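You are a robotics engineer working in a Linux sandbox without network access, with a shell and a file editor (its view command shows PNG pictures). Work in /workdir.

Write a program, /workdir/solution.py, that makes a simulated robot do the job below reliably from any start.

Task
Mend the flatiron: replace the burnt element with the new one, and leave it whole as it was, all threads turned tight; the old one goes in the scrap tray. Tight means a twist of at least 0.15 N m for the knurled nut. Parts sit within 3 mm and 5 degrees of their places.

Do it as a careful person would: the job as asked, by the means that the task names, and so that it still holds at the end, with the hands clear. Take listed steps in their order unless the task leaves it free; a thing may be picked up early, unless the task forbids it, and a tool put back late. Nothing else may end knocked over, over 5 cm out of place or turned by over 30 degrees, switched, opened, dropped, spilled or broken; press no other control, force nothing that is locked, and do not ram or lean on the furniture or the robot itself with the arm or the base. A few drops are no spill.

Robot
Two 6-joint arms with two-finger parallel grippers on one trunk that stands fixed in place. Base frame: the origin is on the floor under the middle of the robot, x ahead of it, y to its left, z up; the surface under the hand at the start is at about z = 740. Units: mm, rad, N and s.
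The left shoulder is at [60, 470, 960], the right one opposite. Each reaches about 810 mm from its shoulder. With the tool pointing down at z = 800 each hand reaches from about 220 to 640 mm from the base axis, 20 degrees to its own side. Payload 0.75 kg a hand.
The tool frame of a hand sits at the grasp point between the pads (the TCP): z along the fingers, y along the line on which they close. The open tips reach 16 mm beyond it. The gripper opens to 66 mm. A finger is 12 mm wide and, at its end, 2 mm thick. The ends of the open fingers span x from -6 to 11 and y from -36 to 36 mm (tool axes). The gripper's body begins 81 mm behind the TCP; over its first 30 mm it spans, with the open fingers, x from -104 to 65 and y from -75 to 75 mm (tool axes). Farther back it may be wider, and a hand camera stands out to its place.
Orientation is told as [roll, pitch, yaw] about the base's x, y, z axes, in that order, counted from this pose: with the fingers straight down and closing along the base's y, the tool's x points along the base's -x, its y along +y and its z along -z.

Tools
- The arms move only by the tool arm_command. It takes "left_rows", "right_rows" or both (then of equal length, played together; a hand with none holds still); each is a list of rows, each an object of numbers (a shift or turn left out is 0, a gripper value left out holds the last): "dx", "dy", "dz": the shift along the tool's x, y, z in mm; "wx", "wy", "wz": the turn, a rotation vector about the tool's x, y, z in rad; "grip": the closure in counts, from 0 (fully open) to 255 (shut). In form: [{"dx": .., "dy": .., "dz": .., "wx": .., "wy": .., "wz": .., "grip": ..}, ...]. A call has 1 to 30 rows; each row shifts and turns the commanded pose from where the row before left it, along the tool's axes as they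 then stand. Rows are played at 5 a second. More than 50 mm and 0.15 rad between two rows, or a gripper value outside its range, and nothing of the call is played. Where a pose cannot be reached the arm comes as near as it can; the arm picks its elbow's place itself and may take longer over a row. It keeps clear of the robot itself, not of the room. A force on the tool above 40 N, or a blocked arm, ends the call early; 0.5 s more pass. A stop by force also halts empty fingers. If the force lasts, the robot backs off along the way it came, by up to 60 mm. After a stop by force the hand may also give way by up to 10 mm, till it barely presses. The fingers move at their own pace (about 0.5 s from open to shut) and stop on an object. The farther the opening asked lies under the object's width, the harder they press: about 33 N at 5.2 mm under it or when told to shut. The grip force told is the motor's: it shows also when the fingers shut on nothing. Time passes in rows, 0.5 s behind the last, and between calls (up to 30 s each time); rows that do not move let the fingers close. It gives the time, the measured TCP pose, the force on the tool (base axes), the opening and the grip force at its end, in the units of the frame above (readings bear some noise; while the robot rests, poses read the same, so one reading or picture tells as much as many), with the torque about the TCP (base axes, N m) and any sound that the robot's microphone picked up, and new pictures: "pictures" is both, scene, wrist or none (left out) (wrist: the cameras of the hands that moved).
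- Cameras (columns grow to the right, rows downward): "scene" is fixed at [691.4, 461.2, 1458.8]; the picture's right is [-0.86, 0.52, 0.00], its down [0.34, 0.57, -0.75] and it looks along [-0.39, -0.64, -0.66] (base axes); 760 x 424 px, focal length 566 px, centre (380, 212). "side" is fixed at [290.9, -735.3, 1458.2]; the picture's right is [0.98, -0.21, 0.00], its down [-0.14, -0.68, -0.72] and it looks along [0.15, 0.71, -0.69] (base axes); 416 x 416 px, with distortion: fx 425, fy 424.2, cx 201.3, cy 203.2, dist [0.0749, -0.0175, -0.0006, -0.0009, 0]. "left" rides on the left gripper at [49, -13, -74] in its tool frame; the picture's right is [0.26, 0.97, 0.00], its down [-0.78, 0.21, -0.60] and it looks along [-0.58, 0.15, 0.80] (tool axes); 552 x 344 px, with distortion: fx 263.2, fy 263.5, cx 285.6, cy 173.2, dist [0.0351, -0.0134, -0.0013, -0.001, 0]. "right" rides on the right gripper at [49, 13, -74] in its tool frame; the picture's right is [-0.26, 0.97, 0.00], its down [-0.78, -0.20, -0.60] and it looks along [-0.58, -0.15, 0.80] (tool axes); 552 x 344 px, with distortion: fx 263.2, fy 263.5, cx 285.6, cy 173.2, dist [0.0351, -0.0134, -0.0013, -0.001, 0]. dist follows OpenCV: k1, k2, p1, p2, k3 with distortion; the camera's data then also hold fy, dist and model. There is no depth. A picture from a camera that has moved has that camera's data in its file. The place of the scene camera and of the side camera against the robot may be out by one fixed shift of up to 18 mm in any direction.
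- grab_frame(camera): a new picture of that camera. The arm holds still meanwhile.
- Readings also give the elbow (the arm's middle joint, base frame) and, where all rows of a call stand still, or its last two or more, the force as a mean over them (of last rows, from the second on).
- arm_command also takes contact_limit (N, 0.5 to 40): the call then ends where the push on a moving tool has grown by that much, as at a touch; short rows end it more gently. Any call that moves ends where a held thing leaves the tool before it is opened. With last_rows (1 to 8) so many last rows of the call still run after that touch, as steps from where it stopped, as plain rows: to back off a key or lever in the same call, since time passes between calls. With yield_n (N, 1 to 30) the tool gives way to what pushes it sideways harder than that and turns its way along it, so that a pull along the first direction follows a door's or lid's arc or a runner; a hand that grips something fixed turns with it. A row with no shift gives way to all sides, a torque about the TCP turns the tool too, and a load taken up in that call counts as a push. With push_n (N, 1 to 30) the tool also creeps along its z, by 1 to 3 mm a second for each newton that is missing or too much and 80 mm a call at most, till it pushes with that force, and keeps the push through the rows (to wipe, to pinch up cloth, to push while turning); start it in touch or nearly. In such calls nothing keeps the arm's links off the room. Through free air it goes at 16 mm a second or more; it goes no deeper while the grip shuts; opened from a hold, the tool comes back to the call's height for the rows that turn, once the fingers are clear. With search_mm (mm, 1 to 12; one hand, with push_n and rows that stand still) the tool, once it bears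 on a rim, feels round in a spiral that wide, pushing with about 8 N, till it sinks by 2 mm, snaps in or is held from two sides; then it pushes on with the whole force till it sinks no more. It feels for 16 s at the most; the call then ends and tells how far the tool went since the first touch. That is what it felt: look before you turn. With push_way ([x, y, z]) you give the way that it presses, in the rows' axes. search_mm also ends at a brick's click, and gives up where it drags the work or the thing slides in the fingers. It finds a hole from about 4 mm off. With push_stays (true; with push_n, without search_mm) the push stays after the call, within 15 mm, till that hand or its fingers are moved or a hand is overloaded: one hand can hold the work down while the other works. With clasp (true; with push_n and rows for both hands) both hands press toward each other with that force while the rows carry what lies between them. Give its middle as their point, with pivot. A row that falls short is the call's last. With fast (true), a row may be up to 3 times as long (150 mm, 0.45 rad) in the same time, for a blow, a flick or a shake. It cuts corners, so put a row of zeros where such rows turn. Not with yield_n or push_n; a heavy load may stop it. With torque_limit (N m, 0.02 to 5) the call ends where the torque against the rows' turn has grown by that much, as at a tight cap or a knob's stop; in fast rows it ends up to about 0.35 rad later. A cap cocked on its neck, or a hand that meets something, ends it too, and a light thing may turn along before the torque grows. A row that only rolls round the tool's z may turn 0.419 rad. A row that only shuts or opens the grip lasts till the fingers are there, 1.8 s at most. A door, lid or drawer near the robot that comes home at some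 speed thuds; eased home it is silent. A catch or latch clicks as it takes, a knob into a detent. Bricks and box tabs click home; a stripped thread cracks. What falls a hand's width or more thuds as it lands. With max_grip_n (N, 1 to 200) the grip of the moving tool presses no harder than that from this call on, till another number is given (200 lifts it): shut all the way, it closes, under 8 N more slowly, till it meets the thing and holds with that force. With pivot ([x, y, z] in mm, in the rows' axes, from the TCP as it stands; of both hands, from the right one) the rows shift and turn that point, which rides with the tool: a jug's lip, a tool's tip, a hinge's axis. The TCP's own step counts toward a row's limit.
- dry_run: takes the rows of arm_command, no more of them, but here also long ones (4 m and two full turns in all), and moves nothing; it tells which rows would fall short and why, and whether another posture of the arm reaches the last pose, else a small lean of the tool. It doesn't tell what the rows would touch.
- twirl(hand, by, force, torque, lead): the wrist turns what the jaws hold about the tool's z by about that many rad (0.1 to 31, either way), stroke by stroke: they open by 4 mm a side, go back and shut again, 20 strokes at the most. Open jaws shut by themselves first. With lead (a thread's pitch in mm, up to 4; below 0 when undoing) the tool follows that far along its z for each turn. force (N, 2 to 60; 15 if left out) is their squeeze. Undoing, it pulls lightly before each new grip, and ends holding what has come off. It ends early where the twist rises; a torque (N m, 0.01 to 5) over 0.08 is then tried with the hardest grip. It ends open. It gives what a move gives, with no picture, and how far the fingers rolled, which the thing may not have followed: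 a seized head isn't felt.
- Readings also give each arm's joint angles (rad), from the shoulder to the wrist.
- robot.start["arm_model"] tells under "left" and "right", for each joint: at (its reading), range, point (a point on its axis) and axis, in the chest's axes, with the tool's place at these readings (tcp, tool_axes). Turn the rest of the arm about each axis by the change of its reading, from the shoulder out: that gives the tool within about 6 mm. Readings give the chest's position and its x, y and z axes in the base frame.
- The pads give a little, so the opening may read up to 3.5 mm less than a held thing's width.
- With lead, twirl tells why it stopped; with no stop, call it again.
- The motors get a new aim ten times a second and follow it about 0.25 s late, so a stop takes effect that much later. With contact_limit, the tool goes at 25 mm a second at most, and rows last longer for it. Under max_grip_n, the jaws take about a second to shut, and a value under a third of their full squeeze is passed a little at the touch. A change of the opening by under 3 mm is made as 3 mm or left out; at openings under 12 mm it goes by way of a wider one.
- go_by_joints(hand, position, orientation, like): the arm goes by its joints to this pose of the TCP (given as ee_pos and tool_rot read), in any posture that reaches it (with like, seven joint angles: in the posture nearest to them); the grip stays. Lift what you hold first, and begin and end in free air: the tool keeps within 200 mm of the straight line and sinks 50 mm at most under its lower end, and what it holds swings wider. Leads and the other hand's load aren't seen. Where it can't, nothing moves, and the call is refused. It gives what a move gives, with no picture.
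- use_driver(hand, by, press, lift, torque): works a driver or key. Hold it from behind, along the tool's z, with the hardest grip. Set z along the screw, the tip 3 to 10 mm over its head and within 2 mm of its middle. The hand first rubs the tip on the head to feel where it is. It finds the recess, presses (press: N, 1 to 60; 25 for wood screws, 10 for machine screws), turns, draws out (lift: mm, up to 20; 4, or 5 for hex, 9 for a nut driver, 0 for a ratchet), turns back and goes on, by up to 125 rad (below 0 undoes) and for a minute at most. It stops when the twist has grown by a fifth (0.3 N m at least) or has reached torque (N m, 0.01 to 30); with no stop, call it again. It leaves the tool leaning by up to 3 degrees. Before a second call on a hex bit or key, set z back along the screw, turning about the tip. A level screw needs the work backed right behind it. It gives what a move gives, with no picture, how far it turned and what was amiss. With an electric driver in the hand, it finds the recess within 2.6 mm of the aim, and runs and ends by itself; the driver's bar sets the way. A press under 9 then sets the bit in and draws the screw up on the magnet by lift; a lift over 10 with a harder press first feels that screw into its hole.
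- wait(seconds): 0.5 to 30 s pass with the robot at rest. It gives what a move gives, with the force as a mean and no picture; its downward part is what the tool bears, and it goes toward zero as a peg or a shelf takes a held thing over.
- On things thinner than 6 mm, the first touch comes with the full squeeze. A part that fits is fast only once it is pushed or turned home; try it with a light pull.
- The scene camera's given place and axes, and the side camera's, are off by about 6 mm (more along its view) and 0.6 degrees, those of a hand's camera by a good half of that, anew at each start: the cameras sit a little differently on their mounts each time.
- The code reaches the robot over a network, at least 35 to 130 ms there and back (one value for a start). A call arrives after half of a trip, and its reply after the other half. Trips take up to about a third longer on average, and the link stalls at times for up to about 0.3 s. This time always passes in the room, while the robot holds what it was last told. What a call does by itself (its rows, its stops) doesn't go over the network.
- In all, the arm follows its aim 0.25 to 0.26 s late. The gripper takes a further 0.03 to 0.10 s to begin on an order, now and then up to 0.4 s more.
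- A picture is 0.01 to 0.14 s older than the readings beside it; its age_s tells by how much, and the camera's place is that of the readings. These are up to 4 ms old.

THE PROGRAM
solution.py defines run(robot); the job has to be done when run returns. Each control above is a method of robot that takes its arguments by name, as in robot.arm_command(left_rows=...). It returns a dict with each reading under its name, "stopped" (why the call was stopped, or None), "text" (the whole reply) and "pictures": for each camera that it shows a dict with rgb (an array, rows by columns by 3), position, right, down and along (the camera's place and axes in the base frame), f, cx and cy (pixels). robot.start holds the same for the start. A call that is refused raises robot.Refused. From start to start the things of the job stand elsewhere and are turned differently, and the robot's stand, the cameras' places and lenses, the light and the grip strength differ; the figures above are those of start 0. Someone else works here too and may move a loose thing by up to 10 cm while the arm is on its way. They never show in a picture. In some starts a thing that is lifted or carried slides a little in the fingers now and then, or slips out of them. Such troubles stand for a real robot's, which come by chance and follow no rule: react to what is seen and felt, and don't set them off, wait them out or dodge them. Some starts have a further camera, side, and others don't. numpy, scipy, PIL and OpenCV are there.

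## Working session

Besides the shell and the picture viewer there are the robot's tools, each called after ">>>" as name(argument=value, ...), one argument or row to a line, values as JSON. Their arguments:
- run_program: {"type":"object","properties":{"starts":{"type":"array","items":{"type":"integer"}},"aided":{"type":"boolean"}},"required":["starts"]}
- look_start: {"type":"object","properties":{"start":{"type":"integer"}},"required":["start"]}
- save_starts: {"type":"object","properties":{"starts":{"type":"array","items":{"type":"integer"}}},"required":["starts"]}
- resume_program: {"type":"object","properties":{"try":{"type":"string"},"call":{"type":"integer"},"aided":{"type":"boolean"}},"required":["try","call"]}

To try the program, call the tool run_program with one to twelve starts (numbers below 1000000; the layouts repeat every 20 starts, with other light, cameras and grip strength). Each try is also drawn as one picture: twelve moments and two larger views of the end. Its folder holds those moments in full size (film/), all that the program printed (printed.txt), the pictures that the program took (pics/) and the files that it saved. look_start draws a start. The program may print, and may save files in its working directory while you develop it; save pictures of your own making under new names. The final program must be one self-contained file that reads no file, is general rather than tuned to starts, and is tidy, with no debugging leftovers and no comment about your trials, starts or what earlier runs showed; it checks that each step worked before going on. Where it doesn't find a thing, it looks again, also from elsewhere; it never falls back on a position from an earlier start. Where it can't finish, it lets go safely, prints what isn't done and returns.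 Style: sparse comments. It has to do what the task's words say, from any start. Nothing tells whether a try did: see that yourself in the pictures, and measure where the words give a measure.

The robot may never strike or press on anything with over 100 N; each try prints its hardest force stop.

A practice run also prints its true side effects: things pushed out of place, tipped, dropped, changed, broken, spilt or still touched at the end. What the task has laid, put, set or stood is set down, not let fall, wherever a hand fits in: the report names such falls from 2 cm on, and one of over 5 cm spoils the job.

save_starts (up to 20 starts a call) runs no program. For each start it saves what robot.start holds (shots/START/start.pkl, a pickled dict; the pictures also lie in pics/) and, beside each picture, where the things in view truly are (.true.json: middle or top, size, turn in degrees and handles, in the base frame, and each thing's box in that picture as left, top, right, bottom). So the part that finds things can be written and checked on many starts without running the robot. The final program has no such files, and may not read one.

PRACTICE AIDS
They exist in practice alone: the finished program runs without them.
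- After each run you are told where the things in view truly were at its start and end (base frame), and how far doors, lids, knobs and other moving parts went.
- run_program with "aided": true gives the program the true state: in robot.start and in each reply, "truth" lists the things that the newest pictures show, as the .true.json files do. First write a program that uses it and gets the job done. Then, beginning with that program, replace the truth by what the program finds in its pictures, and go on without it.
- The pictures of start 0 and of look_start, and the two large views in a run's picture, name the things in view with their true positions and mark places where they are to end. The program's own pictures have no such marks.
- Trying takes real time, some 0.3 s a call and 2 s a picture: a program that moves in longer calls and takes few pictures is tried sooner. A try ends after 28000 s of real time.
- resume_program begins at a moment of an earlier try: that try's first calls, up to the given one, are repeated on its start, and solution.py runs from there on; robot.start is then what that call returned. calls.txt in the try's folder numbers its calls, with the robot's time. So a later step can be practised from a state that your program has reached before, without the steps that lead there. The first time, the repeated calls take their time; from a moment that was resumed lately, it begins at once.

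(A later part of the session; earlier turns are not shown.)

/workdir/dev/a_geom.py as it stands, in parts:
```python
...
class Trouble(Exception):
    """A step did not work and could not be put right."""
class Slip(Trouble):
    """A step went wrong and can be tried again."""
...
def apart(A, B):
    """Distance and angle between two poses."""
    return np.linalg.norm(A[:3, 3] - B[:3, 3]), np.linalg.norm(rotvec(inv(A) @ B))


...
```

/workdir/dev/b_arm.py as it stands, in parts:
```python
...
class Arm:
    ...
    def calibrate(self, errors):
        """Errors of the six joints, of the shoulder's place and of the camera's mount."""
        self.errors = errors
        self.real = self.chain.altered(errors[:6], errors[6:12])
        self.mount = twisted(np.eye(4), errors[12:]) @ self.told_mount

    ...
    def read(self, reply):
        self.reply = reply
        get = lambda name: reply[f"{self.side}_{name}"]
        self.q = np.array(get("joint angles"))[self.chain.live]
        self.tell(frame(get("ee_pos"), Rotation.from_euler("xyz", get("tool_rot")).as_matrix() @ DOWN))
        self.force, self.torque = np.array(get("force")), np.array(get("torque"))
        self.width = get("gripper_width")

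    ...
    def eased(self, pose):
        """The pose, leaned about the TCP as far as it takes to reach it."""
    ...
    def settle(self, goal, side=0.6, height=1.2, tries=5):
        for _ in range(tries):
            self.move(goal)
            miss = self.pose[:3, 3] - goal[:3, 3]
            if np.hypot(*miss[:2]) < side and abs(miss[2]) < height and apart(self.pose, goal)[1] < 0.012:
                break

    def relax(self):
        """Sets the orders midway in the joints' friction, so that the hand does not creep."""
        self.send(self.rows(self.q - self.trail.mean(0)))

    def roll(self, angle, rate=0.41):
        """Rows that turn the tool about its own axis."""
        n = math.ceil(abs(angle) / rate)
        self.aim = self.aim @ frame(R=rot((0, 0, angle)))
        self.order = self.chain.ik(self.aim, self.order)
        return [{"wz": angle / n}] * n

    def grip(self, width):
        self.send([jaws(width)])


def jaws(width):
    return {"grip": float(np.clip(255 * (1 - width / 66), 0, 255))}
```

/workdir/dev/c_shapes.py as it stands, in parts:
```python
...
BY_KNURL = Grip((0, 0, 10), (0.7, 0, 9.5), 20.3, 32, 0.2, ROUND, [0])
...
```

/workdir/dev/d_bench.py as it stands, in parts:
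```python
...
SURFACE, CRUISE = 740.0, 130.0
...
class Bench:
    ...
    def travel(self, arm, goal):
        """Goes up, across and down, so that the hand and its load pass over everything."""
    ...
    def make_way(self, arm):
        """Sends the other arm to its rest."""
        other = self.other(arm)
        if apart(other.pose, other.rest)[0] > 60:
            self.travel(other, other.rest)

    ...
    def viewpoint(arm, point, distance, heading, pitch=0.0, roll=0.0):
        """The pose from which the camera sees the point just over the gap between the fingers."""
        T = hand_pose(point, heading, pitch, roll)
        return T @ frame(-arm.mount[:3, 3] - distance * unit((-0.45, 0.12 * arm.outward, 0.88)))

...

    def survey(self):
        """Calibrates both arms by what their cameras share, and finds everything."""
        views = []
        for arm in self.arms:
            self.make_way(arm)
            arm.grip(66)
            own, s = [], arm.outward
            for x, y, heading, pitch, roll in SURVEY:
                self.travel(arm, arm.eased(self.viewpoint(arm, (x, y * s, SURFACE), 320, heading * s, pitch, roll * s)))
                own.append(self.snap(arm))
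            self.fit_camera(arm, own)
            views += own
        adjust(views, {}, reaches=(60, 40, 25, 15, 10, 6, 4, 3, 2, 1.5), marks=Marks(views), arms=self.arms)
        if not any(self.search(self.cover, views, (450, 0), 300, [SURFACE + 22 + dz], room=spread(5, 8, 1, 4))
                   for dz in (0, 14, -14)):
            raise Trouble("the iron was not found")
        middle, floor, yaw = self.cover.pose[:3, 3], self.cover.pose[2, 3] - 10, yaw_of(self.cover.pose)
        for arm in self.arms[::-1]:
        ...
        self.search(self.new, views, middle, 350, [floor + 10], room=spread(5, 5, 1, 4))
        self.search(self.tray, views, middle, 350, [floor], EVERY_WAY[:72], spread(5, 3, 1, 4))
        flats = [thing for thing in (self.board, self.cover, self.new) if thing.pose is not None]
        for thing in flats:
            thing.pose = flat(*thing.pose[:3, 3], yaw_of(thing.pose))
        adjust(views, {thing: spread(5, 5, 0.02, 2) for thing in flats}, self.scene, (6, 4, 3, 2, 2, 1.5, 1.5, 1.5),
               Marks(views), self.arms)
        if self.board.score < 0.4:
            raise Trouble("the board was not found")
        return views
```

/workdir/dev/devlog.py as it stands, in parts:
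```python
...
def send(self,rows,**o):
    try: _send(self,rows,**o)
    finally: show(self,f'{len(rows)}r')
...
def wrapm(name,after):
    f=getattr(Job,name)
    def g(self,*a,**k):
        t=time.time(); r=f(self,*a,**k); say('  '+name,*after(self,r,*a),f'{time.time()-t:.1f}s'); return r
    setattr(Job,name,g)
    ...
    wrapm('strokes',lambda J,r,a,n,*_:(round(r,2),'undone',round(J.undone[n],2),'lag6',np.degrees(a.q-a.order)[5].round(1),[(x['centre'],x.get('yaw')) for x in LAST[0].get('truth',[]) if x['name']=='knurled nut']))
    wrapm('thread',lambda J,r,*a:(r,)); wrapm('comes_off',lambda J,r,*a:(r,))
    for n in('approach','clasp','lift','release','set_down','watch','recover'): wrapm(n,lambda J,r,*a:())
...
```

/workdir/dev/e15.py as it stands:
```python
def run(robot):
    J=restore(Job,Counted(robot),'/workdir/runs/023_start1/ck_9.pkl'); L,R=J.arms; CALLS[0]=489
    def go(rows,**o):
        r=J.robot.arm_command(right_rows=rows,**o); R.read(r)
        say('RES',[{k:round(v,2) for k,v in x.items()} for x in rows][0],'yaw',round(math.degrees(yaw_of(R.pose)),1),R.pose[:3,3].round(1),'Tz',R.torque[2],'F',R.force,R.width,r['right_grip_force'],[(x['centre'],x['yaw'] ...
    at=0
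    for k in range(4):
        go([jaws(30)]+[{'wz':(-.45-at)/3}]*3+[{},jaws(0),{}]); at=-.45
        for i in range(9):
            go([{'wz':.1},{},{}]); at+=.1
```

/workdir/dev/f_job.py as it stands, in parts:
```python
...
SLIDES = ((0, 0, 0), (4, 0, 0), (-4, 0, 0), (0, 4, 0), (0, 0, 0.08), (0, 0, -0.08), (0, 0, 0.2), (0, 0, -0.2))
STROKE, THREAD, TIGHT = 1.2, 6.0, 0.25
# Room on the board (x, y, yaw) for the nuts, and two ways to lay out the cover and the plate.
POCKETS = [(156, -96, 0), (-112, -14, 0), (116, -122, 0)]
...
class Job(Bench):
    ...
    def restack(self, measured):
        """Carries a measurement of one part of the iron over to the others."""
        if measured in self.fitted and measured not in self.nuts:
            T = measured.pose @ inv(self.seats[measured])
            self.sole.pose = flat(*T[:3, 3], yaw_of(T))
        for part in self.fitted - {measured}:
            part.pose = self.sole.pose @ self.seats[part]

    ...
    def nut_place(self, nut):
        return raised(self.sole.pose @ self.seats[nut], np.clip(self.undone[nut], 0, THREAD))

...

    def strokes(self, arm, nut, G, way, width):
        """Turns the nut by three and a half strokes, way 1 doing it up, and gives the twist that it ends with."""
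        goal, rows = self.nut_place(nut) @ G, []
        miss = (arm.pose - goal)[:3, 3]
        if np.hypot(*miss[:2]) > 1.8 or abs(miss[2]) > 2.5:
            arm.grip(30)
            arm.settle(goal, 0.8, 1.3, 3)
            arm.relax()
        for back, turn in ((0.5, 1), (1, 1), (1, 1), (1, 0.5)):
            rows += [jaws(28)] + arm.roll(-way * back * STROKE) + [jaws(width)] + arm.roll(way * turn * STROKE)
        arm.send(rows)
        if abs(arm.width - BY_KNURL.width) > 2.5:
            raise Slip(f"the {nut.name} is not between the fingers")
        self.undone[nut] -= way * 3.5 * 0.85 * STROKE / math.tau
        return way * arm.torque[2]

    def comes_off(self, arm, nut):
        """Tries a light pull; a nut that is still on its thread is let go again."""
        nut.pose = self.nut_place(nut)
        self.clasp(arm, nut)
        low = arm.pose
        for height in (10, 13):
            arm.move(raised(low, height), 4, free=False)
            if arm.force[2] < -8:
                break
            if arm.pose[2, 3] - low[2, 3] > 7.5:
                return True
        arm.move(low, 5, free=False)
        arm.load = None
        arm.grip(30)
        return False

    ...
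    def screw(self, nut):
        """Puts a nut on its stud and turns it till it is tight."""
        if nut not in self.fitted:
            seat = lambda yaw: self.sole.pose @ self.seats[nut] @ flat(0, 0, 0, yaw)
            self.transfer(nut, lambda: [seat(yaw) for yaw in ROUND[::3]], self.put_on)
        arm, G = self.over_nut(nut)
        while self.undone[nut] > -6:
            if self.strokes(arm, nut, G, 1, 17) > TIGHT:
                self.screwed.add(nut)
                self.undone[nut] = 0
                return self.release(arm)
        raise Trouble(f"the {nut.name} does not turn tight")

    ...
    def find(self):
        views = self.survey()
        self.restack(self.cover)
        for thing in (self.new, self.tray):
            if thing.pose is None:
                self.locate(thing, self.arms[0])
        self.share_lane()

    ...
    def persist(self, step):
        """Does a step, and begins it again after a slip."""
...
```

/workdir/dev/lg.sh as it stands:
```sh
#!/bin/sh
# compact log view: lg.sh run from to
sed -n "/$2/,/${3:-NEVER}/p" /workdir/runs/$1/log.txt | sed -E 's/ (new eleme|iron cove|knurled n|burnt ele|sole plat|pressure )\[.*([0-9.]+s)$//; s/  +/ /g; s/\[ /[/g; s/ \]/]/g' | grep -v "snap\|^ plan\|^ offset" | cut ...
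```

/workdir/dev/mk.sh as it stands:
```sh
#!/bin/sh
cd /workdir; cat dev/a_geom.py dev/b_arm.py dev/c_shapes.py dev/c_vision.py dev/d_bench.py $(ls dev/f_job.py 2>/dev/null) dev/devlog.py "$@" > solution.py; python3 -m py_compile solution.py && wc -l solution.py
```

```bash
cd /workdir && python3 - <<'E'
import re
s=open('dev/f_job.py').read()
s=s.replace("STROKE, THREAD, TIGHT = 1.2, 6.0, 0.25\n","STROKE, THREAD = 1.2, 6.0\nSNUG, TIGHT = 0.12, 0.27  # N m as read, with the wrist's own friction\n")
a=s.index("    def strokes(self"); b=s.index("    def comes_off")
s=s[:a]+'''    def centre(self, arm, nut, G):
        goal = self.nut_place(nut) @ G
        miss = (arm.pose - goal)[:3, 3]
        if np.hypot(*miss[:2]) > 1.8 or abs(miss[2]) > 2.5 or apart(arm.pose, goal)[1] > 0.25:
            arm.grip(30)
            arm.settle(goal, 0.8, 1.3, 3)
            arm.relax()

    def twist(self, arm, nut, rows):
        arm.send(rows)
        if abs(arm.width - BY_KNURL.width) > 2.5:
            raise Slip(f"the {nut.name} is not between the fingers")
        return arm.torque[2]

    def strokes(self, arm, nut, G, way, width):
        """Turns the nut by about half a turn, way 1 doing it up, and gives the twist that it ends with."""
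        self.centre(arm, nut, G)
        rows = []
        for back, turn in ((0.5, 1), (1, 1), (1, 1), (1, 0.5)):
            rows += [jaws(28)] + arm.roll(-way * back * STROKE) + [jaws(width)] + arm.roll(way * turn * STROKE)
        twist = way * self.twist(arm, nut, rows)
        self.undone[nut] -= way * 0.5
        return twist

    def pull_tight(self, arm, nut, G):
        """One slow stroke with the hardest grip; tells whether the twist rose far enough."""
        self.centre(arm, nut, G)
        arm.send([jaws(30)] + arm.roll(-0.45) + [{}, jaws(0), {}])
        tight = any(self.twist(arm, nut, arm.roll(0.11) + [{}, {}]) > TIGHT for _ in range(7))
        arm.grip(30)
        arm.settle(self.nut_place(nut) @ G, 0.8, 1.3, 3)
        arm.relax()
        return tight

'''+s[b:]
s=s.replace('''            if self.strokes(arm, nut, G, 1, 17) > TIGHT:
''','''            snug = self.strokes(arm, nut, G, 1, 17) > SNUG or self.undone[nut] < -1
            if snug and self.pull_tight(arm, nut, G):
''')
s=s.replace('''        views = self.survey()
        self.restack(self.cover)
''','''        for aside, distance in (((0, 0), 320), ((50, -50), 370), ((-40, 60), 370)):
            try:
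                self.survey(aside, distance)
                break
            except Trouble as trouble:
                print(f"{trouble}; looking again from elsewhere")
        else:
            raise Trouble("the iron and its board were not found")
        self.restack(self.cover)
''')
s+='''
    def give_up(self):
        """Lets go of everything as gently as can still be done."""
        for step in (self.recover, *(partial(arm.grip, 45) for arm in self.arms), self.stand_clear):
            with contextlib.suppress(Exception):
                step()
'''
open('dev/f_job.py','w').write(s)
open('dev/g_run.py','w').write('''

def run(robot):
    job = Job(robot)
    steps = job.steps()
    for k, (_, step) in enumerate(steps):
        try:
            job.persist(step)
        except Exception as trouble:
            job.give_up()
            print(f"Gave up: {trouble}. Not done: {'; '.join(text for text, _ in steps[k:])}.")
            return
    print("The flatiron is mended.")
''')
s=open('dev/d_bench.py').read()
s=s.replace('''    def survey(self):
        """Calibrates both arms by what their cameras share, and finds everything."""
        views = []
        for arm in self.arms:
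            self.make_way(arm)
''','''    def survey(self, aside, distance):
        """Calibrates both arms by what their cameras share, and finds everything."""
        views = []
        for thing in (self.board, *self.scene):
            thing.pose = None
        for arm in self.arms:
            arm.calibrate(np.zeros(18))
            self.make_way(arm)
''')
s=s.replace('''                self.travel(arm, arm.eased(self.viewpoint(arm, (x, y * s, SURFACE), 320, heading * s, pitch, roll * s)))
''','''                point = (x + aside[0], y * s + aside[1], SURFACE)
                self.travel(arm, arm.eased(self.viewpoint(arm, point, distance, heading * s, pitch, roll * s)))
''')
s=s.replace('''            raise Trouble("the board was not found")
        return views
''','''            raise Trouble("the board was not found")
''')
open('dev/d_bench.py','w').write(s)
s=open('dev/devlog.py').read()
s=s.replace("    wrapm('thread',","    wrapm('pull_tight',lambda J,r,*a:(r,)); wrapm('thread',")
open('dev/devlog.py','w').write(s)
E
echo 'def run(robot): play(Job(Counted(robot)))' > dev/full.py; dev/mk.sh dev/full.py; free -m; df -h /workdir | tail -1; du -sh runs
```

```text
1577 solution.py
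               total        used        free      shared  buff/cache   available
Mem:            3984         274        3792          13          84        3710
Swap:              0           0           0
/dev/vda        252G  2.3G   79G   3% /
665M	runs
```

>>> run_program(
  starts=[200,203,205,207,212,215],
  aided=true,
)

```text
start 200: the program ran to its end; ended at 554 s after 220 calls; force stops 0; side effects: none; picture: runs/025_start200/film.png
truly, at the start (base frame, mm): new element middle [360.0, 106.0, 773.0], turned -90.0 degrees; iron cover middle [360.0, -138.0, 804.0], turned -90.0 degrees; knurled nut middle [360.0, -202.0, 802.0], turned -90.0 degrees; knurled nut middle [360.0, -47.0, 802.0], turned -90.0 degrees; scrap top [420.0, -343.0, 756.0], turned -90.0 degrees; scrap tray middle [420.0, -343.0, 763.0], turned -90.0 degrees; sole plate middle [360.0, -139.0, 779.0], turned -90.0 degrees; iron repair board middle [420.0, -100.0, 751.0], turned -90.0 degrees; flatiron leaflet middle [731.0, -217.0, 873.0], turned -89.0 degrees; thread cop middle [390.0, 275.0, 775.0], turned -90.0 degrees; binding tape roll middle [308.0, 275.0, 750.0], turned -90.0 degrees
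truly, at the end (base frame, mm): new element middle [360.0, 106.0, 773.0], turned -90.0 degrees; pressure plate middle [424.0, -340.0, 766.0], turned 180.0 degrees; iron cover middle [494.0, -140.0, 794.0], turned -90.0 degrees; knurled nut middle [288.0, -215.0, 760.0], turned 142.0 degrees; knurled nut middle [296.0, -243.0, 760.0], turned 142.0 degrees; burnt element middle [361.0, -133.0, 773.0], turned -90.0 degrees; scrap top [420.0, -343.0, 756.0], turned -90.0 degrees; sole plate middle [361.0, -138.0, 779.0], turned -90.0 degrees; iron repair board middle [420.0, -100.0, 751.0], turned -90.0 degrees; scrap tray middle [420.0, -343.0, 763.0], turned -90.0 degrees; flatiron leaflet middle [731.0, -217.0, 873.0], turned -89.0 degrees
the pressure plate has shifted in the hand; trying again
failed at 4 take off the pressure plate Trouble('the pressure plate was not found')

start 203: the program ran to its end; ended at 1251 s after 565 calls; force stops 0; side effects: none; picture: runs/025_start203/film.png
truly, at the start (base frame, mm): new element middle [360.0, 206.0, 773.0], turned -90.0 degrees; iron cover middle [360.0, -38.0, 804.0], turned -90.0 degrees; knurled nut middle [360.0, -102.0, 802.0], turned -90.0 degrees; knurled nut middle [360.0, 53.0, 802.0], turned -90.0 degrees; scrap top [420.0, -243.0, 756.0], turned -90.0 degrees; scrap tray middle [420.0, -243.0, 763.0], turned -90.0 degrees; wedge pusher middle [472.0, 375.0, 791.0], turned -90.0 degrees; sole plate middle [360.0, -38.0, 779.0], turned -90.0 degrees; thread cop middle [390.0, 375.0, 775.0], turned -90.0 degrees; coil drift middle [532.0, 375.0, 803.0], turned -90.0 degrees; iron repair board middle [420.0, 0.0, 751.0], turned -90.0 degrees; binding tape roll middle [308.0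, 375.0, 750.0], turned -90.0 degrees; tool stand middle [502.0, 375.0, 754.0], turned -90.0 degrees; flatiron leaflet middle [685.0, -21.0, 873.0], turned -92.0 degrees; duster middle [403.0, 563.0, 771.0], its own corners [[386.0, 565.0, 751.0], [421.0, 477.0, 764.0], [403.0, 604.0, 767.0], [433.0, 663.0, 768.0]], 18% lying open; caddy middle [430.0, 550.0, 790.0], turned -90.0 degrees
truly, at the end (base frame, mm): new element middle [361.0, -33.0, 773.0], turned -90.0 degrees; iron cover middle [362.0, -37.0, 804.0], turned -90.0 degrees; knurled nut middle [361.0, -101.0, 802.0], turned 174.0 degrees; knurled nut middle [362.0, 54.0, 802.0], turned -130.0 degrees; burnt element middle [422.0, -242.0, 767.0], turned -180.0 degrees; scrap top [420.0, -243.0, 756.0], turned -90.0 degrees; thread cop middle [390.0, 375.0, 775.0], turned -90.0 degrees; wedge pusher middle [472.0, 375.0, 791.0], turned -90.0 degrees; binding tape roll middle [308.0, 375.0, 750.0], turned -90.0 degrees; duster middle [403.0, 563.0, 771.0], its own corners [[386.0, 565.0, 751.0], [421.0, 477.0, 764.0], [403.0, 604.0, 767.0], [433.0, 663.0, 768.0]], 18% lying open; coil drift middle [532.0, 375.0, 803.0], turned -90.0 degrees; tool stand middle [502.0, 375.0, 754.0], turned -90.0 degrees; scrap tray middle [420.0, -243.0, 763.0], turned -90.0 degrees; caddy middle [430.0, 550.0, 790.0], turned -90.0 degrees; caddy leaflet middle [734.0, 470.0, 873.0], turned -90.0 degrees
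the iron was not found; looking again from elsewhere
done

start 205: the program ran to its end; ended at 858 s after 374 calls; force stops 0; side effects: ir sole was pushed out of place; picture: runs/025_start205/film.png
truly, at the start (base frame, mm): new element middle [460.0, 206.0, 773.0], turned -90.0 degrees; iron cover middle [460.0, -38.0, 804.0], turned -90.0 degrees; knurled nut middle [460.0, -102.0, 802.0], turned -90.0 degrees; knurled nut middle [460.0, 53.0, 802.0], turned -90.0 degrees; scrap top [520.0, -243.0, 756.0], turned -90.0 degrees; sole plate middle [460.0, -39.0, 779.0], turned -90.0 degrees; iron repair board middle [520.0, 0.0, 751.0], turned -90.0 degrees; scrap tray middle [520.0, -243.0, 763.0], turned -90.0 degrees; binding tape roll middle [408.0, 375.0, 750.0], turned -90.0 degrees; thread cop middle [490.0, 375.0, 775.0], turned -90.0 degrees; wedge pusher middle [572.0, 375.0, 791.0], turned -90.0 degrees
truly, at the end (base frame, mm): new element middle [461.0, 205.0, 773.0], turned -90.0 degrees; iron cover middle [593.0, 167.0, 804.0], turned -91.0 degrees; knurled nut middle [398.0, -127.0, 760.0], turned -139.0 degrees; knurled nut middle [498.0, 113.0, 760.0], turned -83.0 degrees; scrap top [520.0, -243.0, 756.0], turned -90.0 degrees; sole plate middle [593.0, 167.0, 779.0], turned -91.0 degrees; wedge pusher middle [572.0, 375.0, 791.0], turned -90.0 degrees; coil drift middle [632.0, 375.0, 803.0], turned -90.0 degrees; tool stand middle [602.0, 375.0, 754.0], turned -90.0 degrees; thread cop middle [490.0, 375.0, 775.0], turned -90.0 degrees; iron repair board middle [521.0, 0.0, 751.0], turned -90.0 degrees; flatiron leaflet middle [822.0, 20.0, 873.0], turned -89.0 degrees; binding tape roll middle [408.0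, 375.0, 750.0], turned -90.0 degrees; scrap tray middle [520.0, -243.0, 763.0], turned -90.0 degrees; caddy leaflet middle [834.0, 470.0, 873.0], turned -90.0 degrees; caddy middle [530.0, 550.0, 790.0], turned -90.0 degrees
the cover has shifted in the hand; trying again
the cover has shifted in the hand; trying again
the cover has shifted in the hand; trying again
the cover is not properly between the fingers; trying again
something lies under the cover; trying again
the cover has shifted in the hand; trying again
something lies under the cover; trying again
failed at 3 take off the cover Trouble('a step went wrong again and again')

start 207: the program ran to its end; ended at 1101 s after 598 calls; force stops 0; side effects: none; picture: runs/025_start207/film.png
truly, at the start (base frame, mm): new element middle [360.0, 256.0, 773.0], turned -90.0 degrees; iron cover middle [360.0, 12.0, 804.0], turned -90.0 degrees; knurled nut middle [360.0, -52.0, 802.0], turned -90.0 degrees; knurled nut middle [360.0, 103.0, 802.0], turned -90.0 degrees; scrap top [420.0, -193.0, 756.0], turned -90.0 degrees; scrap tray middle [420.0, -193.0, 763.0], turned -90.0 degrees; sole plate middle [360.0, 11.0, 779.0], turned -90.0 degrees; iron repair board middle [420.0, 50.0, 751.0], turned -90.0 degrees; thread cop middle [390.0, 425.0, 775.0], turned -90.0 degrees; wedge pusher middle [472.0, 425.0, 791.0], turned -90.0 degrees; binding tape roll middle [308.0, 425.0, 750.0], turned -90.0 degrees; coil drift middle [532.0, 425.0, 803.0], turned -90.0 degrees
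truly, at the end (base frame, mm): new element middle [362.0, 13.0, 773.0], turned -90.0 degrees; iron cover middle [361.0, 10.0, 804.0], turned -90.0 degrees; knurled nut middle [296.0, -72.0, 760.0], turned -72.0 degrees; knurled nut middle [404.0, 162.0, 760.0], turned -99.0 degrees; burnt element middle [420.0, -194.0, 767.0], turned -179.0 degrees; scrap top [420.0, -193.0, 756.0], turned -90.0 degrees; sole plate middle [361.0, 10.0, 779.0], turned -90.0 degrees; iron repair board middle [420.0, 50.0, 751.0], turned -90.0 degrees; scrap tray middle [420.0, -193.0, 763.0], turned -90.0 degrees; flatiron leaflet middle [713.0, 60.0, 873.0], turned -90.0 degrees; thread cop middle [390.0, 425.0, 775.0], turned -90.0 degrees; wedge pusher middle [472.0, 425.0, 791.0], turned -90.0 degrees; binding tape roll middle [308.0, 425.0, 750.0], turned -90.0 degrees; coil drift middle [532.0, 425.0, 803.0], turned -90.0 degrees
the cover has shifted in the hand; trying again
the cover has shifted in the hand; trying again
the cover has shifted in the hand; trying again
the cover has shifted in the hand; trying again
the cover has shifted in the hand; trying again
the cover does not lie on its seat; trying again
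the cover does not lie on its seat; trying again
the cover does not lie on its seat; trying again
the cover does not lie on its seat; trying again
failed at 9 put back the cover Trouble('a step went wrong again and again')

start 212: the program ran to its end; ended at 636 s after 264 calls; force stops 0; side effects: none; picture: runs/025_start212/film.png
truly, at the start (base frame, mm): new element middle [460.0, 106.0, 773.0], turned -90.0 degrees; iron cover middle [460.0, -138.0, 804.0], turned -90.0 degrees; knurled nut middle [460.0, -202.0, 802.0], turned -90.0 degrees; knurled nut middle [460.0, -47.0, 802.0], turned -90.0 degrees; scrap top [520.0, -343.0, 756.0], turned -90.0 degrees; sole plate middle [460.0, -139.0, 779.0], turned -90.0 degrees; iron repair board middle [520.0, -100.0, 751.0], turned -90.0 degrees; binding tape roll middle [408.0, 275.0, 750.0], turned -90.0 degrees; thread cop middle [490.0, 275.0, 775.0], turned -90.0 degrees; wedge pusher middle [572.0, 275.0, 791.0], turned -90.0 degrees; scrap tray middle [520.0, -343.0, 763.0], turned -90.0 degrees; coil drift middle [632.0, 275.0, 803.0], turned -90.0 degrees; tool stand middle [602.0, 275.0, 754.0], turned -90.0 degrees
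truly, at the end (base frame, mm): new element middle [460.0, 106.0, 773.0], turned -90.0 degrees; iron cover middle [461.0, -136.0, 804.0], turned -90.0 degrees; knurled nut middle [435.0, -305.0, 764.0], turned -111.0 degrees; knurled nut middle [423.0, -257.0, 760.0], turned 46.0 degrees; scrap top [520.0, -343.0, 756.0], turned -90.0 degrees; sole plate middle [461.0, -137.0, 779.0], turned -90.0 degrees; iron repair board middle [520.0, -100.0, 751.0], turned -90.0 degrees; scrap tray middle [520.0, -343.0, 763.0], turned -90.0 degrees; duster middle [503.0, 463.0, 771.0], its own corners [[486.0, 465.0, 751.0], [521.0, 377.0, 764.0], [503.0, 504.0, 767.0], [533.0, 562.0, 768.0]], 18% lying open; binding tape roll middle [408.0, 275.0, 750.0], turned -90.0 degrees; thread cop middle [490.0, 275.0, 775.0], turned -90.0 degrees; wedge pusher middle [572.0, 275.0, 791.0], turned -90.0 degrees; caddy middle [530.0, 450.0, 790.0], turned -90.0 degrees; flatiron leaflet middle [808.0, -119.0, 873.0], turned -96.0 degrees; coil drift middle [632.0, 275.0, 803.0], turned -90.0 degrees; tool stand middle [602.0, 275.0, 754.0], turned -90.0 degrees
the cover is not properly between the fingers; trying again
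the cover is not properly between the fingers; trying again
the cover is not properly between the fingers; trying again
the cover is not properly between the fingers; trying again
the cover is not properly between the fingers; trying again
the cover is not properly between the fingers; trying again
the cover is not properly between the fingers; trying again
failed at 3 take off the cover Trouble('a step went wrong again and again')

start 215: the program ran to its end; ended at 786 s after 383 calls; force stops 0; side effects: none; picture: runs/025_start215/film.png
truly, at the start (base frame, mm): new element middle [410.0, 156.0, 773.0], turned -90.0 degrees; iron cover middle [410.0, -88.0, 804.0], turned -90.0 degrees; knurled nut middle [410.0, -152.0, 802.0], turned -90.0 degrees; knurled nut middle [410.0, 3.0, 802.0], turned -90.0 degrees; scrap top [470.0, -293.0, 756.0], turned -90.0 degrees; sole plate middle [410.0, -88.0, 779.0], turned -90.0 degrees; thread cop middle [440.0, 325.0, 775.0], turned -90.0 degrees; binding tape roll middle [358.0, 325.0, 750.0], turned -90.0 degrees; iron repair board middle [470.0, -50.0, 751.0], turned -90.0 degrees; wedge pusher middle [522.0, 325.0, 791.0], turned -90.0 degrees; scrap tray middle [470.0, -293.0, 763.0], turned -90.0 degrees; coil drift middle [582.0, 325.0, 803.0], turned -90.0 degrees; tool stand middle [552.0, 325.0, 754.0], turned -90.0 degrees
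truly, at the end (base frame, mm): new element middle [410.0, 156.0, 773.0], turned -90.0 degrees; pressure plate middle [410.0, -85.0, 774.0], turned -91.0 degrees; iron cover middle [547.0, -61.0, 794.0], turned -98.0 degrees; knurled nut middle [342.0, -163.0, 760.0], turned -162.0 degrees; knurled nut middle [373.0, -204.0, 760.0], turned 23.0 degrees; burnt element middle [410.0, -84.0, 773.0], turned -91.0 degrees; scrap top [471.0, -294.0, 756.0], turned -90.0 degrees; iron repair board middle [470.0, -49.0, 751.0], turned -90.0 degrees; sole plate middle [410.0, -89.0, 779.0], turned -91.0 degrees; flatiron leaflet middle [750.0, -82.0, 873.0], turned -88.0 degrees; binding tape roll middle [358.0, 325.0, 750.0], turned -90.0 degrees; thread cop middle [440.0, 325.0, 775.0], turned -90.0 degrees; scrap tray middle [471.0, -294.0, 763.0], turned -90.0 degrees; duster middle [453.0, 513.0, 771.0], its own corners [[436.0, 515.0, 751.0], [471.0, 427.0, 764.0], [453.0, 554.0, 767.0], [483.0, 613.0, 768.0]], 18% lying open; wedge pusher middle [522.0, 325.0, 791.0], turned -90.0 degrees; caddy middle [480.0, 500.0, 790.0], turned -90.0 degrees
the rear nut has shifted in the hand; trying again
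the cover has shifted in the hand; trying again
the cover is not properly between the fingers; trying again
the cover has shifted in the hand; trying again
the cover has shifted in the hand; trying again
the cover has shifted in the hand; trying again
the cover has shifted in the hand; trying again
the cover has shifted in the hand; trying again
failed at 3 take off the cover Trouble('a step went wrong again and again')
```

```bash
cd /workdir; grep "====" runs/025_start203/log.txt; W=170 dev/lg.sh 025_start205 "step 3" | head -90
```

```text
==== step 0 find the things
==== checkpoint 0 at call 73, 320s
==== step 1 unscrew the front nut
==== checkpoint 1 at call 116, 1181s
==== step 2 unscrew the rear nut
==== checkpoint 2 at call 171, 1955s
==== step 3 take off the cover
==== checkpoint 3 at call 198, 2042s
==== step 4 take off the pressure plate
==== checkpoint 4 at call 225, 2130s
==== step 5 take out the burnt element
==== checkpoint 5 at call 251, 2203s
==== step 6 fit the new element
==== checkpoint 6 at call 294, 2323s
==== step 7 put back the pressure plate
==== checkpoint 7 at call 335, 2464s
==== step 8 leave the burnt element in the scrap tray
==== checkpoint 8 at call 335, 2464s
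==== step 9 put back the cover
==== checkpoint 9 at call 400, 2842s
==== step 10 tighten the front nut
==== checkpoint 10 at call 480, 3708s
==== step 11 tighten the rear nut
==== checkpoint 11 at call 562, 4463s
==== step 12 draw the hands back
==== checkpoint 12 at call 565, 4471s
==== step 3 take off the cover
#172 1851s t=514.1 4r l p [496.2 108.7 878.7] e [-0. 1.7 -0.4] [0. -0.3 0.4] F [0.1 0.1 -2.3] T [-0.14 -0.08 -0.02] w 31.5 0.0 
#173 1856s t=517.4 14r l p [385.2 -23.5 894.7] e [-2.2 -1. 3.2] [-0.2 -0.3 0.] F [-4.5 7.5 -1.1] T [-0.13 -0.05 -0.02] w 31.5 0.1 
#174 1857s t=518.4 1r l p [385.6 -23.4 894.3] e [-1.8 -0.8 2.8] [-0. -0.4 0.1] F [-6. 7.9 -2.2] T [-0.11 0.02 -0.04] w 65.5 0.0 
#176 1863s t=521.9 14r l p [428.5 44.7 887.3] e [-1.8 5.4 -4.2] [0.8 0.8 0.1] F [6.8 -7.3 0.1] T [0.1 0.04 0.01] w 65.5 0.1 
 search cover [175, 177] True [454.94 -24.75 758.65 -0.22 -0.08 -89.67] 0.92 moved [0.9 -1.7 0.1] 1.4s
#178 1871s t=525.7 6r l p [442.5 -14.2 877.8] e [1.3 -1.2 0.1] [-0. -0.3 -0.2] F [5.4 -6.5 -1.] T [0.04 0.13 0.01] w 65.5 0.0 
#179 1873s t=526.6 1r l p [442.5 -14.1 877.8] e [1.3 -1.1 0.1] [-0. -0.3 -0.2] F [3.9 -5.5 -1.4] T [-0.04 0. 0.] w 41.6 0.1 
 refit [180] True cover 0.94/84 [0.72 -0.24 9.94 -0.27 -0.09 0.11]
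#181 1876s t=527.7 2r l p [449.5 -22.9 858.8] e [2.9 -3. -1.8] [-0.1 -0.2 0.1] F [-5.8 5.3 0.4] T [-0.01 0.03 0.01] w 41.6 0.1 
#182 1877s t=528.7 2r l p [449.2 -22.4 858.8] e [2.6 -2.5 -1.8] [-0.1 -0.2 0.2] F [5.7 -6.3 -1.7] T [0.06 0.05 0.03] w 41.6 0.0 
#183 1878s t=529.6 2r l p [446.4 -19.6 860.8] e [-0.2 0.4 0.2] [0. -0.2 -0.3] F [4.7 -7.6 -0.7] T [0.17 0.01 -0.01] w 41.6 0.0 
#184 1880s t=531.0 4r l p [452. -24.7 840.8] e [-0.4 1.8 -1.8] [0.1 0.2 -0.2] F [-4.7 4.8 0.7] T [0.12 0.06 0.] w 41.6 0.0 
#185 1882s t=531.9 2r l p [454.9 -26.6 836.2] e [0.7 1.8 -1.1] [0.4 0.1 0.1] F [-5. 6.5 0.2] T [-0.16 -0.01 0.] w 41.6 0.2 
#186 1883s t=532.9 2r l p [454.5 -27.1 836.5] e [0.3 1.3 -0.7] [0. 0.4 0.5] F [5.6 -7.6 -1.8] T [0.1 0.02 0.] w 41.6 0.1 
#187 1885s t=533.9 2r l p [454.1 -27.3 838.2] e [-0. 1.2 1.] [-0.1 0.1 0.1] F [5.7 -8. -1.8] T [0.02 0.13 0.02] w 41.6 0.1 
 approach 19.3s
#188 1892s t=534.8 1r l p [452.1 -28. 837.9] e [-2.1 0.4 0.7] [0.5 -0.7 -1.9] F [3.3 -3.9 0.4] T [-0.15 0.55 -0.55] w 21.4 32.8 
 clasp 7.1s
#189 1915s t=537.2 9r l p [446.5 -24. 854.4] e [-5.6 4.1 -40.5] [2.8 2.8 0.] F [9.5 -12.2 -16.8] T [-0.24 0.14 -0.04] w 19.7 33.1 
 refit [190] False cover 0.08/37 [-7.97 -11.03 26.08 -2.92 2.79 0.08]
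#191 1933s t=539.1 4r l p [443.2 -18.9 878.2] e [-3.1 5.1 -32.2] [3. 2.2 0.5] F [5.2 -6.6 -18.7] T [-0.17 0.12 -0.01] w 18.7 32.7 
#192 1954s t=541.5 9r l p [578.3 -3. 889.4] e [-0.7 7.6 -21.] [1.9 2. 0.6] F [-7. 5.7 -12.9] T [0.21 0.52 -0.04] w 18.7 33.3 
#193 1968s t=542.9 4r l p [583.8 -12.5 860.] e [4.8 -1.9 11.2] [-1.4 -0.9 0.8] F [-8.4 9.8 0.4] T [0.04 0.54 -0.08] w 19.1 33.2 
#194 1989s t=545.5 10r l p [593. -11.8 854.4] e [14. -1.2 29.6] [-3.2 -2.2 1.8] F [7.8 -2.7 13.4] T [-0.1 0.57 -0.01] w 20.4 32.6 
#195 1996s t=546.5 1r l p [588.3 -7.3 831.2] e [9.3 3.3 6.4] [-0.5 -1.1 0.2] F [0.7 1.1 1.6] T [-0.09 -0.11 -0.04] w 42.6 1.4 
#196 2004s t=548.3 6r l p [566.7 12.2 867.4] e [-2.4 -0.2 0.6] [0.1 -0.3 -0.4] F [7.9 -7.2 -2.4] T [0.04 0.01 0.01] w 42.2 0.1 
 release 14.4s
 recover 87.1s
#197 2009s t=550.5 2r l p [567. 11.8 875.3] e [0.2 -0.4 -3.7] [-0.1 -0.1 -0.] F [0.2 -0.9 -2.4] T [-0.08 -0.05 -0.04] w 42.2 0.0 
#198 2015s t=554.1 15r l p [490.9 -30. 879.2] e [-3.3 -3.1 0.2] [-0.1 0.1 -0.1] F [-5.8 8.4 0.3] T [-0.08 -0.05 -0.08] w 42.2 0.0 
#199 2016s t=555.1 1r l p [490.8 -30.2 879.2] e [-3.4 -3.2 0.2] [-0.1 0.2 -0.1] F [-1.8 2.8 0.5] T [0.09 0.01 0.03] w 65.9 0.1 
#201 2021s t=558.7 15r l p [563.9 72.8 874.5] e [-1. -1.5 -4.5] [0.1 -0.1 0.2] F [-8.1 5. -0.5] T [-0.01 -0.11 0.06] w 65.9 0.1 
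 search cover [200, 202] False [608.15 -22.88 776.78 9.78 -10.19 -88.9] 0.08 moved [0. 0. 0.] 2.1s
#203 2029s t=561.9 2r l p [564.5 74. 879.4] e [0.6 1.3 0.4] [0.2 -0.1 0.3] F [1.9 -1.3 -2.8] T [-0.02 -0.11 0.01] w 65.9 0.1 
#204 2031s t=563.1 3r l p [558.1 130.7 922.5] e [0. 2.4 4.1] [-0.4 -0.3 0.1] F [9.5 -4.3 0.] T [-0.08 -0.06 0.06] w 65.9 0.2 
#206 2036s t=565.7 9r l p [483.5 50.9 935.] e [-0.3 0.6 1.6] [0.4 0.1 -0.] F [-4.8 6.1 -1.2] T [-0.1 -0.04 -0.04] w 65.9 0.0 
#208 2041s t=568.1 9r l p [424.1 -45.3 885.9] e [-1. 0.3 1.5] [0.2 0.2 -0.4] F [-3.2 7.9 -0.4] T [-0.13 0.03 -0.09] w 65.9 0.0 
#210 2052s t=573.2 22r l p [330.6 418.5 991.6] e [0.6 -1.5 1.6] [-0.8 -1.5 -0.2] F [3.1 -1.2 0.2] T [0.03 -0.13 -0.03] w 65.9 0.1 
#211 2058s t=576.6 14r r p [449.1 3. 913.8] e [-0.7 -0.4 -5.5] [-0.5 0.4 0.1] F [-2.7 -5.5 1.2] T [-0.03 0.06 0.] w 31.7 0.1 
#212 2060s t=578.0 1r r p [449.2 2.9 913.9] e [-0.6 -0.5 -5.4] [-0.4 0.3 -0.1] F [4. 4.3 0.6] T [-0.07 0.07 -0.04] w 65.7 0.0 
#214 2064s t=580.5 9r r p [496.3 -84.1 939.4] e [1.4 0.5 -8.4] [-0.3 0.4 -0.4] F [-2.5 -1.8 -1.5] T [0.01 -0.1 0.] w 65.7 0.1 
#216 2069s t=583.0 9r r p [557.7 -160.1 933.5] e [-0.5 -0.6 -0.9] [-0.3 0.1 -0.3] F [-7.3 -4.1 -1.9] T [-0.02 -0.15 -0.02] w 65.7 0.0 
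 search cover [209, 213, 215, 217] True [597.13 -3.22 757.55 -0.06 -0. -85.27] 0.72 moved [-11. 19.7 -19.2] 29.4s
#218 2142s t=617.1 19r r p [328.5 -420.4 988.5] e [-1.5 -0.4 -1.5] [-0.1 -0.4 -0.1] F [4.1 0.6 0.8] T [0.09 -0.11 0.03] w 65.7 0.0 
#219 2148s t=620.7 15r l p [570.6 25. 876.9] e [-5.7 2.5 -2.1] [0.7 0.8 -0.4] F [-5.5 3.7 0.7] T [0. -0.12 0.06] w 65.9 0.0 
#220 2150s t=621.8 2r l p [576.1 23.4 863.4] e [-0.2 0.9 -2.8] [0.2 0.2 0.5] F [-6.1 3.2 0.7] T [-0.06 -0.07 0.03] w 65.9 0.0 
#221 2152s t=622.7 1r l p [576.2 23.2 863.3] e [-0.1 0.7 -2.9] [0.4 0.1 0.3] F [-1.1 1.6 0.5] T [0.08 0.08 -0.04] w 42.0 0.1 
 refit [222] True cover 0.67/72 [-21.76 142.43 8.95 -0.06 -0.01 4.28]
#223 2155s t=623.8 2r l p [582.7 12.4 850.] e [-1.7 0.8 -3.6] [0.2 0.5 0.2] F [-5.4 4.3 1.] T [-0.05 -0.08 0.08] w 42.0 0.1 
#224 2158s t=624.8 2r l p [581.3 9.9 849.6] e [-3.2 -1.7 -4.] [0.3 0.3 -0.1] F [-3. 2.3 0.7] T [0. -0.05 -0.02] w 42.0 0.0 
#225 2161s t=625.7 2r l p [581.8 9.4 851.4] e [-2.7 -2.2 -2.1] [0.2 0.3 -0.2] F [-2.8 0.7 -1.2] T [-0.1 -0.06 0.07] w 42.0 0.1 
#226 2163s t=627.1 4r l p [593.4 -0.3 835.9] e [0.1 0.3 -4.5] [0.1 0.4 -0.2] F [-5.8 5.1 0.8] T [-0.03 -0.08 0.01] w 42.0 0.1 
#227 2165s t=628.1 2r l p [596.8 -2.2 834.9] e [0.9 2. -1.5] [0.2 0.1 0.2] F [-6. 3.6 1.1] T [0. -0.07 0.02] w 42.0 0.2 
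#228 2166s t=629.0 2r l p [595.9 -4.6 836.1] e [-0. -0.4 -0.3] [-0.2 -0. -0.2] F [-4.9 3.5 1.4] T [0.01 -0.03 0.02] w 42.0 0.0 
 approach 65.9s
#229 2175s t=630.0 1r l p [595.8 -5.5 837.4] e [-0.1 -1.2 1.] [-0.8 0.5 0.2] F [-4. 3.6 2.9] T [-0.05 0.2 -0.13] w 21.4 33.2 
 clasp 8.5s
#230 2201s t=632.6 10r l p [593.2 -5.4 839.5] e [-2.6 0.1 -22.9] [0.4 1.8 0.7] F [5.7 -4.9 -6.9] T [-0.26 0.12 0.1] w 20.4 33.1 
 refit [231] False cover 0.09/85 [-22.73 136.73 10.95 -1.75 0.69 5.]
#232 2216s t=634.0 3r l p [592.5 -4.6 839.8] e [-0.4 0.5 -13.] [0.1 0.6 0.3] F [13.9 -10.3 -8.3] T [-0.17 0.17 -0.09] w 20.4 32.7 
#233 2227s t=635.2 3r l p [592.3 -4.4 839.5] e [1.9 0. -9.5] [-0.3 1.2 1.1] F [18. -12.3 -6.9] T [0.11 0.54 -0.3] w 20.6 32.7 
#234 2245s t=637.0 6r l p [593.3 -6.3 838.4] e [3. -1.8 13.4] [-1.4 0.3 0.7] F [-4.9 4.9 6.] T [-0.07 0.6 -0.27] w 20.6 32.9 
#235 2251s t=637.9 1r l p [591.8 -7.5 833.] e [1.5 -3.1 8.] [-0.6 -0.5 -0.3] F [-0.9 0.5 1.7] T [0.08 0.09 -0.1] w 41.6 0.2 
#236 2255s t=639.5 5r l p [571.8 21.1 867.6] e [0.2 0.8 5.6] [-0.3 -0.3 0.] F [7.4 -5.2 -2.5] T [0.1 0.08 -0.1] w 41.6 0.0 
 release 9.9s
 recover 52.8s
#237 2259s t=641.3 2r l p [570.3 21.9 877.9] e [-1.5 0.8 -1.1] [0.6 -0.1 -0.7] F [2.9 -2.1 -3.5] T [-0.12 -0.06 0.09] w 41.6 0.1 
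#238 2262s t=643.3 7r l p [527.1 5.8 877.9] e [-2.6 0.8 -1.1] [0.6 -0. 0.2] F [-6. 5.1 -0.2] T [-0.07 -0.11 0.03] w 41.6 0.0 
#239 2266s t=645.7 9r l p [486.6 -11.2 878.4] e [-1. -0.1 -0.6] [0.2 0.3 -0.4] F [-5.8 7.5 0.2] T [-0.12 -0.01 -0.05] w 41.6 0.0 
#240 2267s t=646.6 1r l p [486.7 -11.2 878.9] e [-0.9 -0. -0.] [0.2 0.4 -0.1] F [-6.1 7.9 -1.2] T [-0.07 -0.1 -0.08] w 65.5 0.1 
#242 2273s t=650.1 14r l p [553.9 85.1 876.6] e [1.6 2.3 -2.4] [-0.3 0.3 0.2] F [-7.3 5. -1.2] T [-0.01 -0.1 0.07] w 65.5 0.1 
 search cover [241, 243] True [597.94 -3.19 757.33 -0.07 0.32 -69.14] 0.76 moved [4.2 2.4 -1.] 1.3s
#244 2282s t=654.1 7r l p [572.1 19.2 879.8] e [-1.9 -0.9 0.9] [0.1 0.4 -0.2] F [1.2 -0.7 1.3] T [0.02 0.12 -0.06] w 65.5 0.2 
#245 2283s t=655.1 2r l p [573.5 20.2 863.2] e [-0.6 0.1 -1.9] [-0.1 -0. 0.3] F [-0.9 1.2 1.5] T [-0.01 0.03 0.01] w 65.5 0.1 
#246 2284s t=656.0 1r l p [573.4 20.6 862.2] e [-0.6 0.5 -2.9] [-0.1 -0.3 0.3] F [0.8 -0.1 0.8] T [0.12 0.09 -0.07] w 41.6 0.1 
 refit [247] True cover 0.79/75 [-21.81 142.99 8.67 -0.05 0.33 20.11]
#248 2287s t=657.1 2r l p [582.9 10.2 852.1] e [-0.7 0. -0.8] [0.3 -0. -0.3] F [-5.8 3.7 0.9] T [-0.09 -0.08 0.03] w 41.6 0.0 
#249 2289s t=658.5 4r l p [595.7 0.1 838.] e [1.6 1.1 -2.] [0. 0.2 0.4] F [-6.9 5.5 1.5] T [-0.11 -0.08 0.] w 41.6 0.1 
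#250 2290s t=659.4 2r l p [597.6 -4.9 836.] e [0.4 -0.5 -0.1] [0.1 -0.1 0.] F [-7. 4.6 1.2] T [-0.12 -0.11 0.04] w 41.6 0.0 
 approach 14.1s
#251 2296s t=660.4 1r l p [597. -6.2 837.7] e [-0.2 -1.8 1.6] [-0.1 0.3 0.2] F [-0.8 3.3 3.1] T [-0.04 0.56 -0.29] w 20.4 33.0 
 clasp 6.0s
#252 2311s t=662.6 8r l p [596.2 -3.1 840.9] e [-0.8 3. -21.9] [-0.1 2.5 1.3] F [9.7 -7.2 -9.6] T [-0.34 0.13 -0.02] w 19.3 33.2 
 refit [253] False cover 0.10/82 [-24.33 137.52 11.82 -2.28 1.23 21.58]
#254 2322s t=664.2 4r l p [595.8 0. 841.1] e [0.1 3.2 -23.5] [0.1 1.4 0.5] F [16.7 -12.8 -11.] T [-0.38 0.01 -0.04] w 19.1 33.1 
#255 2335s t=665.9 5r l p [575.5 -9.8 855.4] e [-4.1 0.8 -9.2] [0.4 2. 0.7] F [-4.9 3. -7.] T [-0.06 0.31 -0.04] w 18.9 32.6 
#256 2344s t=666.9 2r l p [580.2 -11.4 852.8] e [0.7 -0.8 3.1] [-1. 1.7 1.7] F [-7.4 6.7 -0.9] T [0.06 0.78 -0.23] w 19.1 33.4 
#257 2364s t=669.1 8r l p [584.3 -14. 844.] e [4.8 -3.4 18.3] [-2.2 0.7 1.9] F [-5.6 5.6 7.1] T [-0.2 0.75 -0.19] w 19.5 33.0 
#258 2369s t=670.0 1r l p [584.6 -13.7 839.] e [5.1 -3.1 13.3] [-1.2 -1.3 0.1] F [0.3 0.2 2.] T [0.04 0.07 -0.08] w 41.6 0.0 
```

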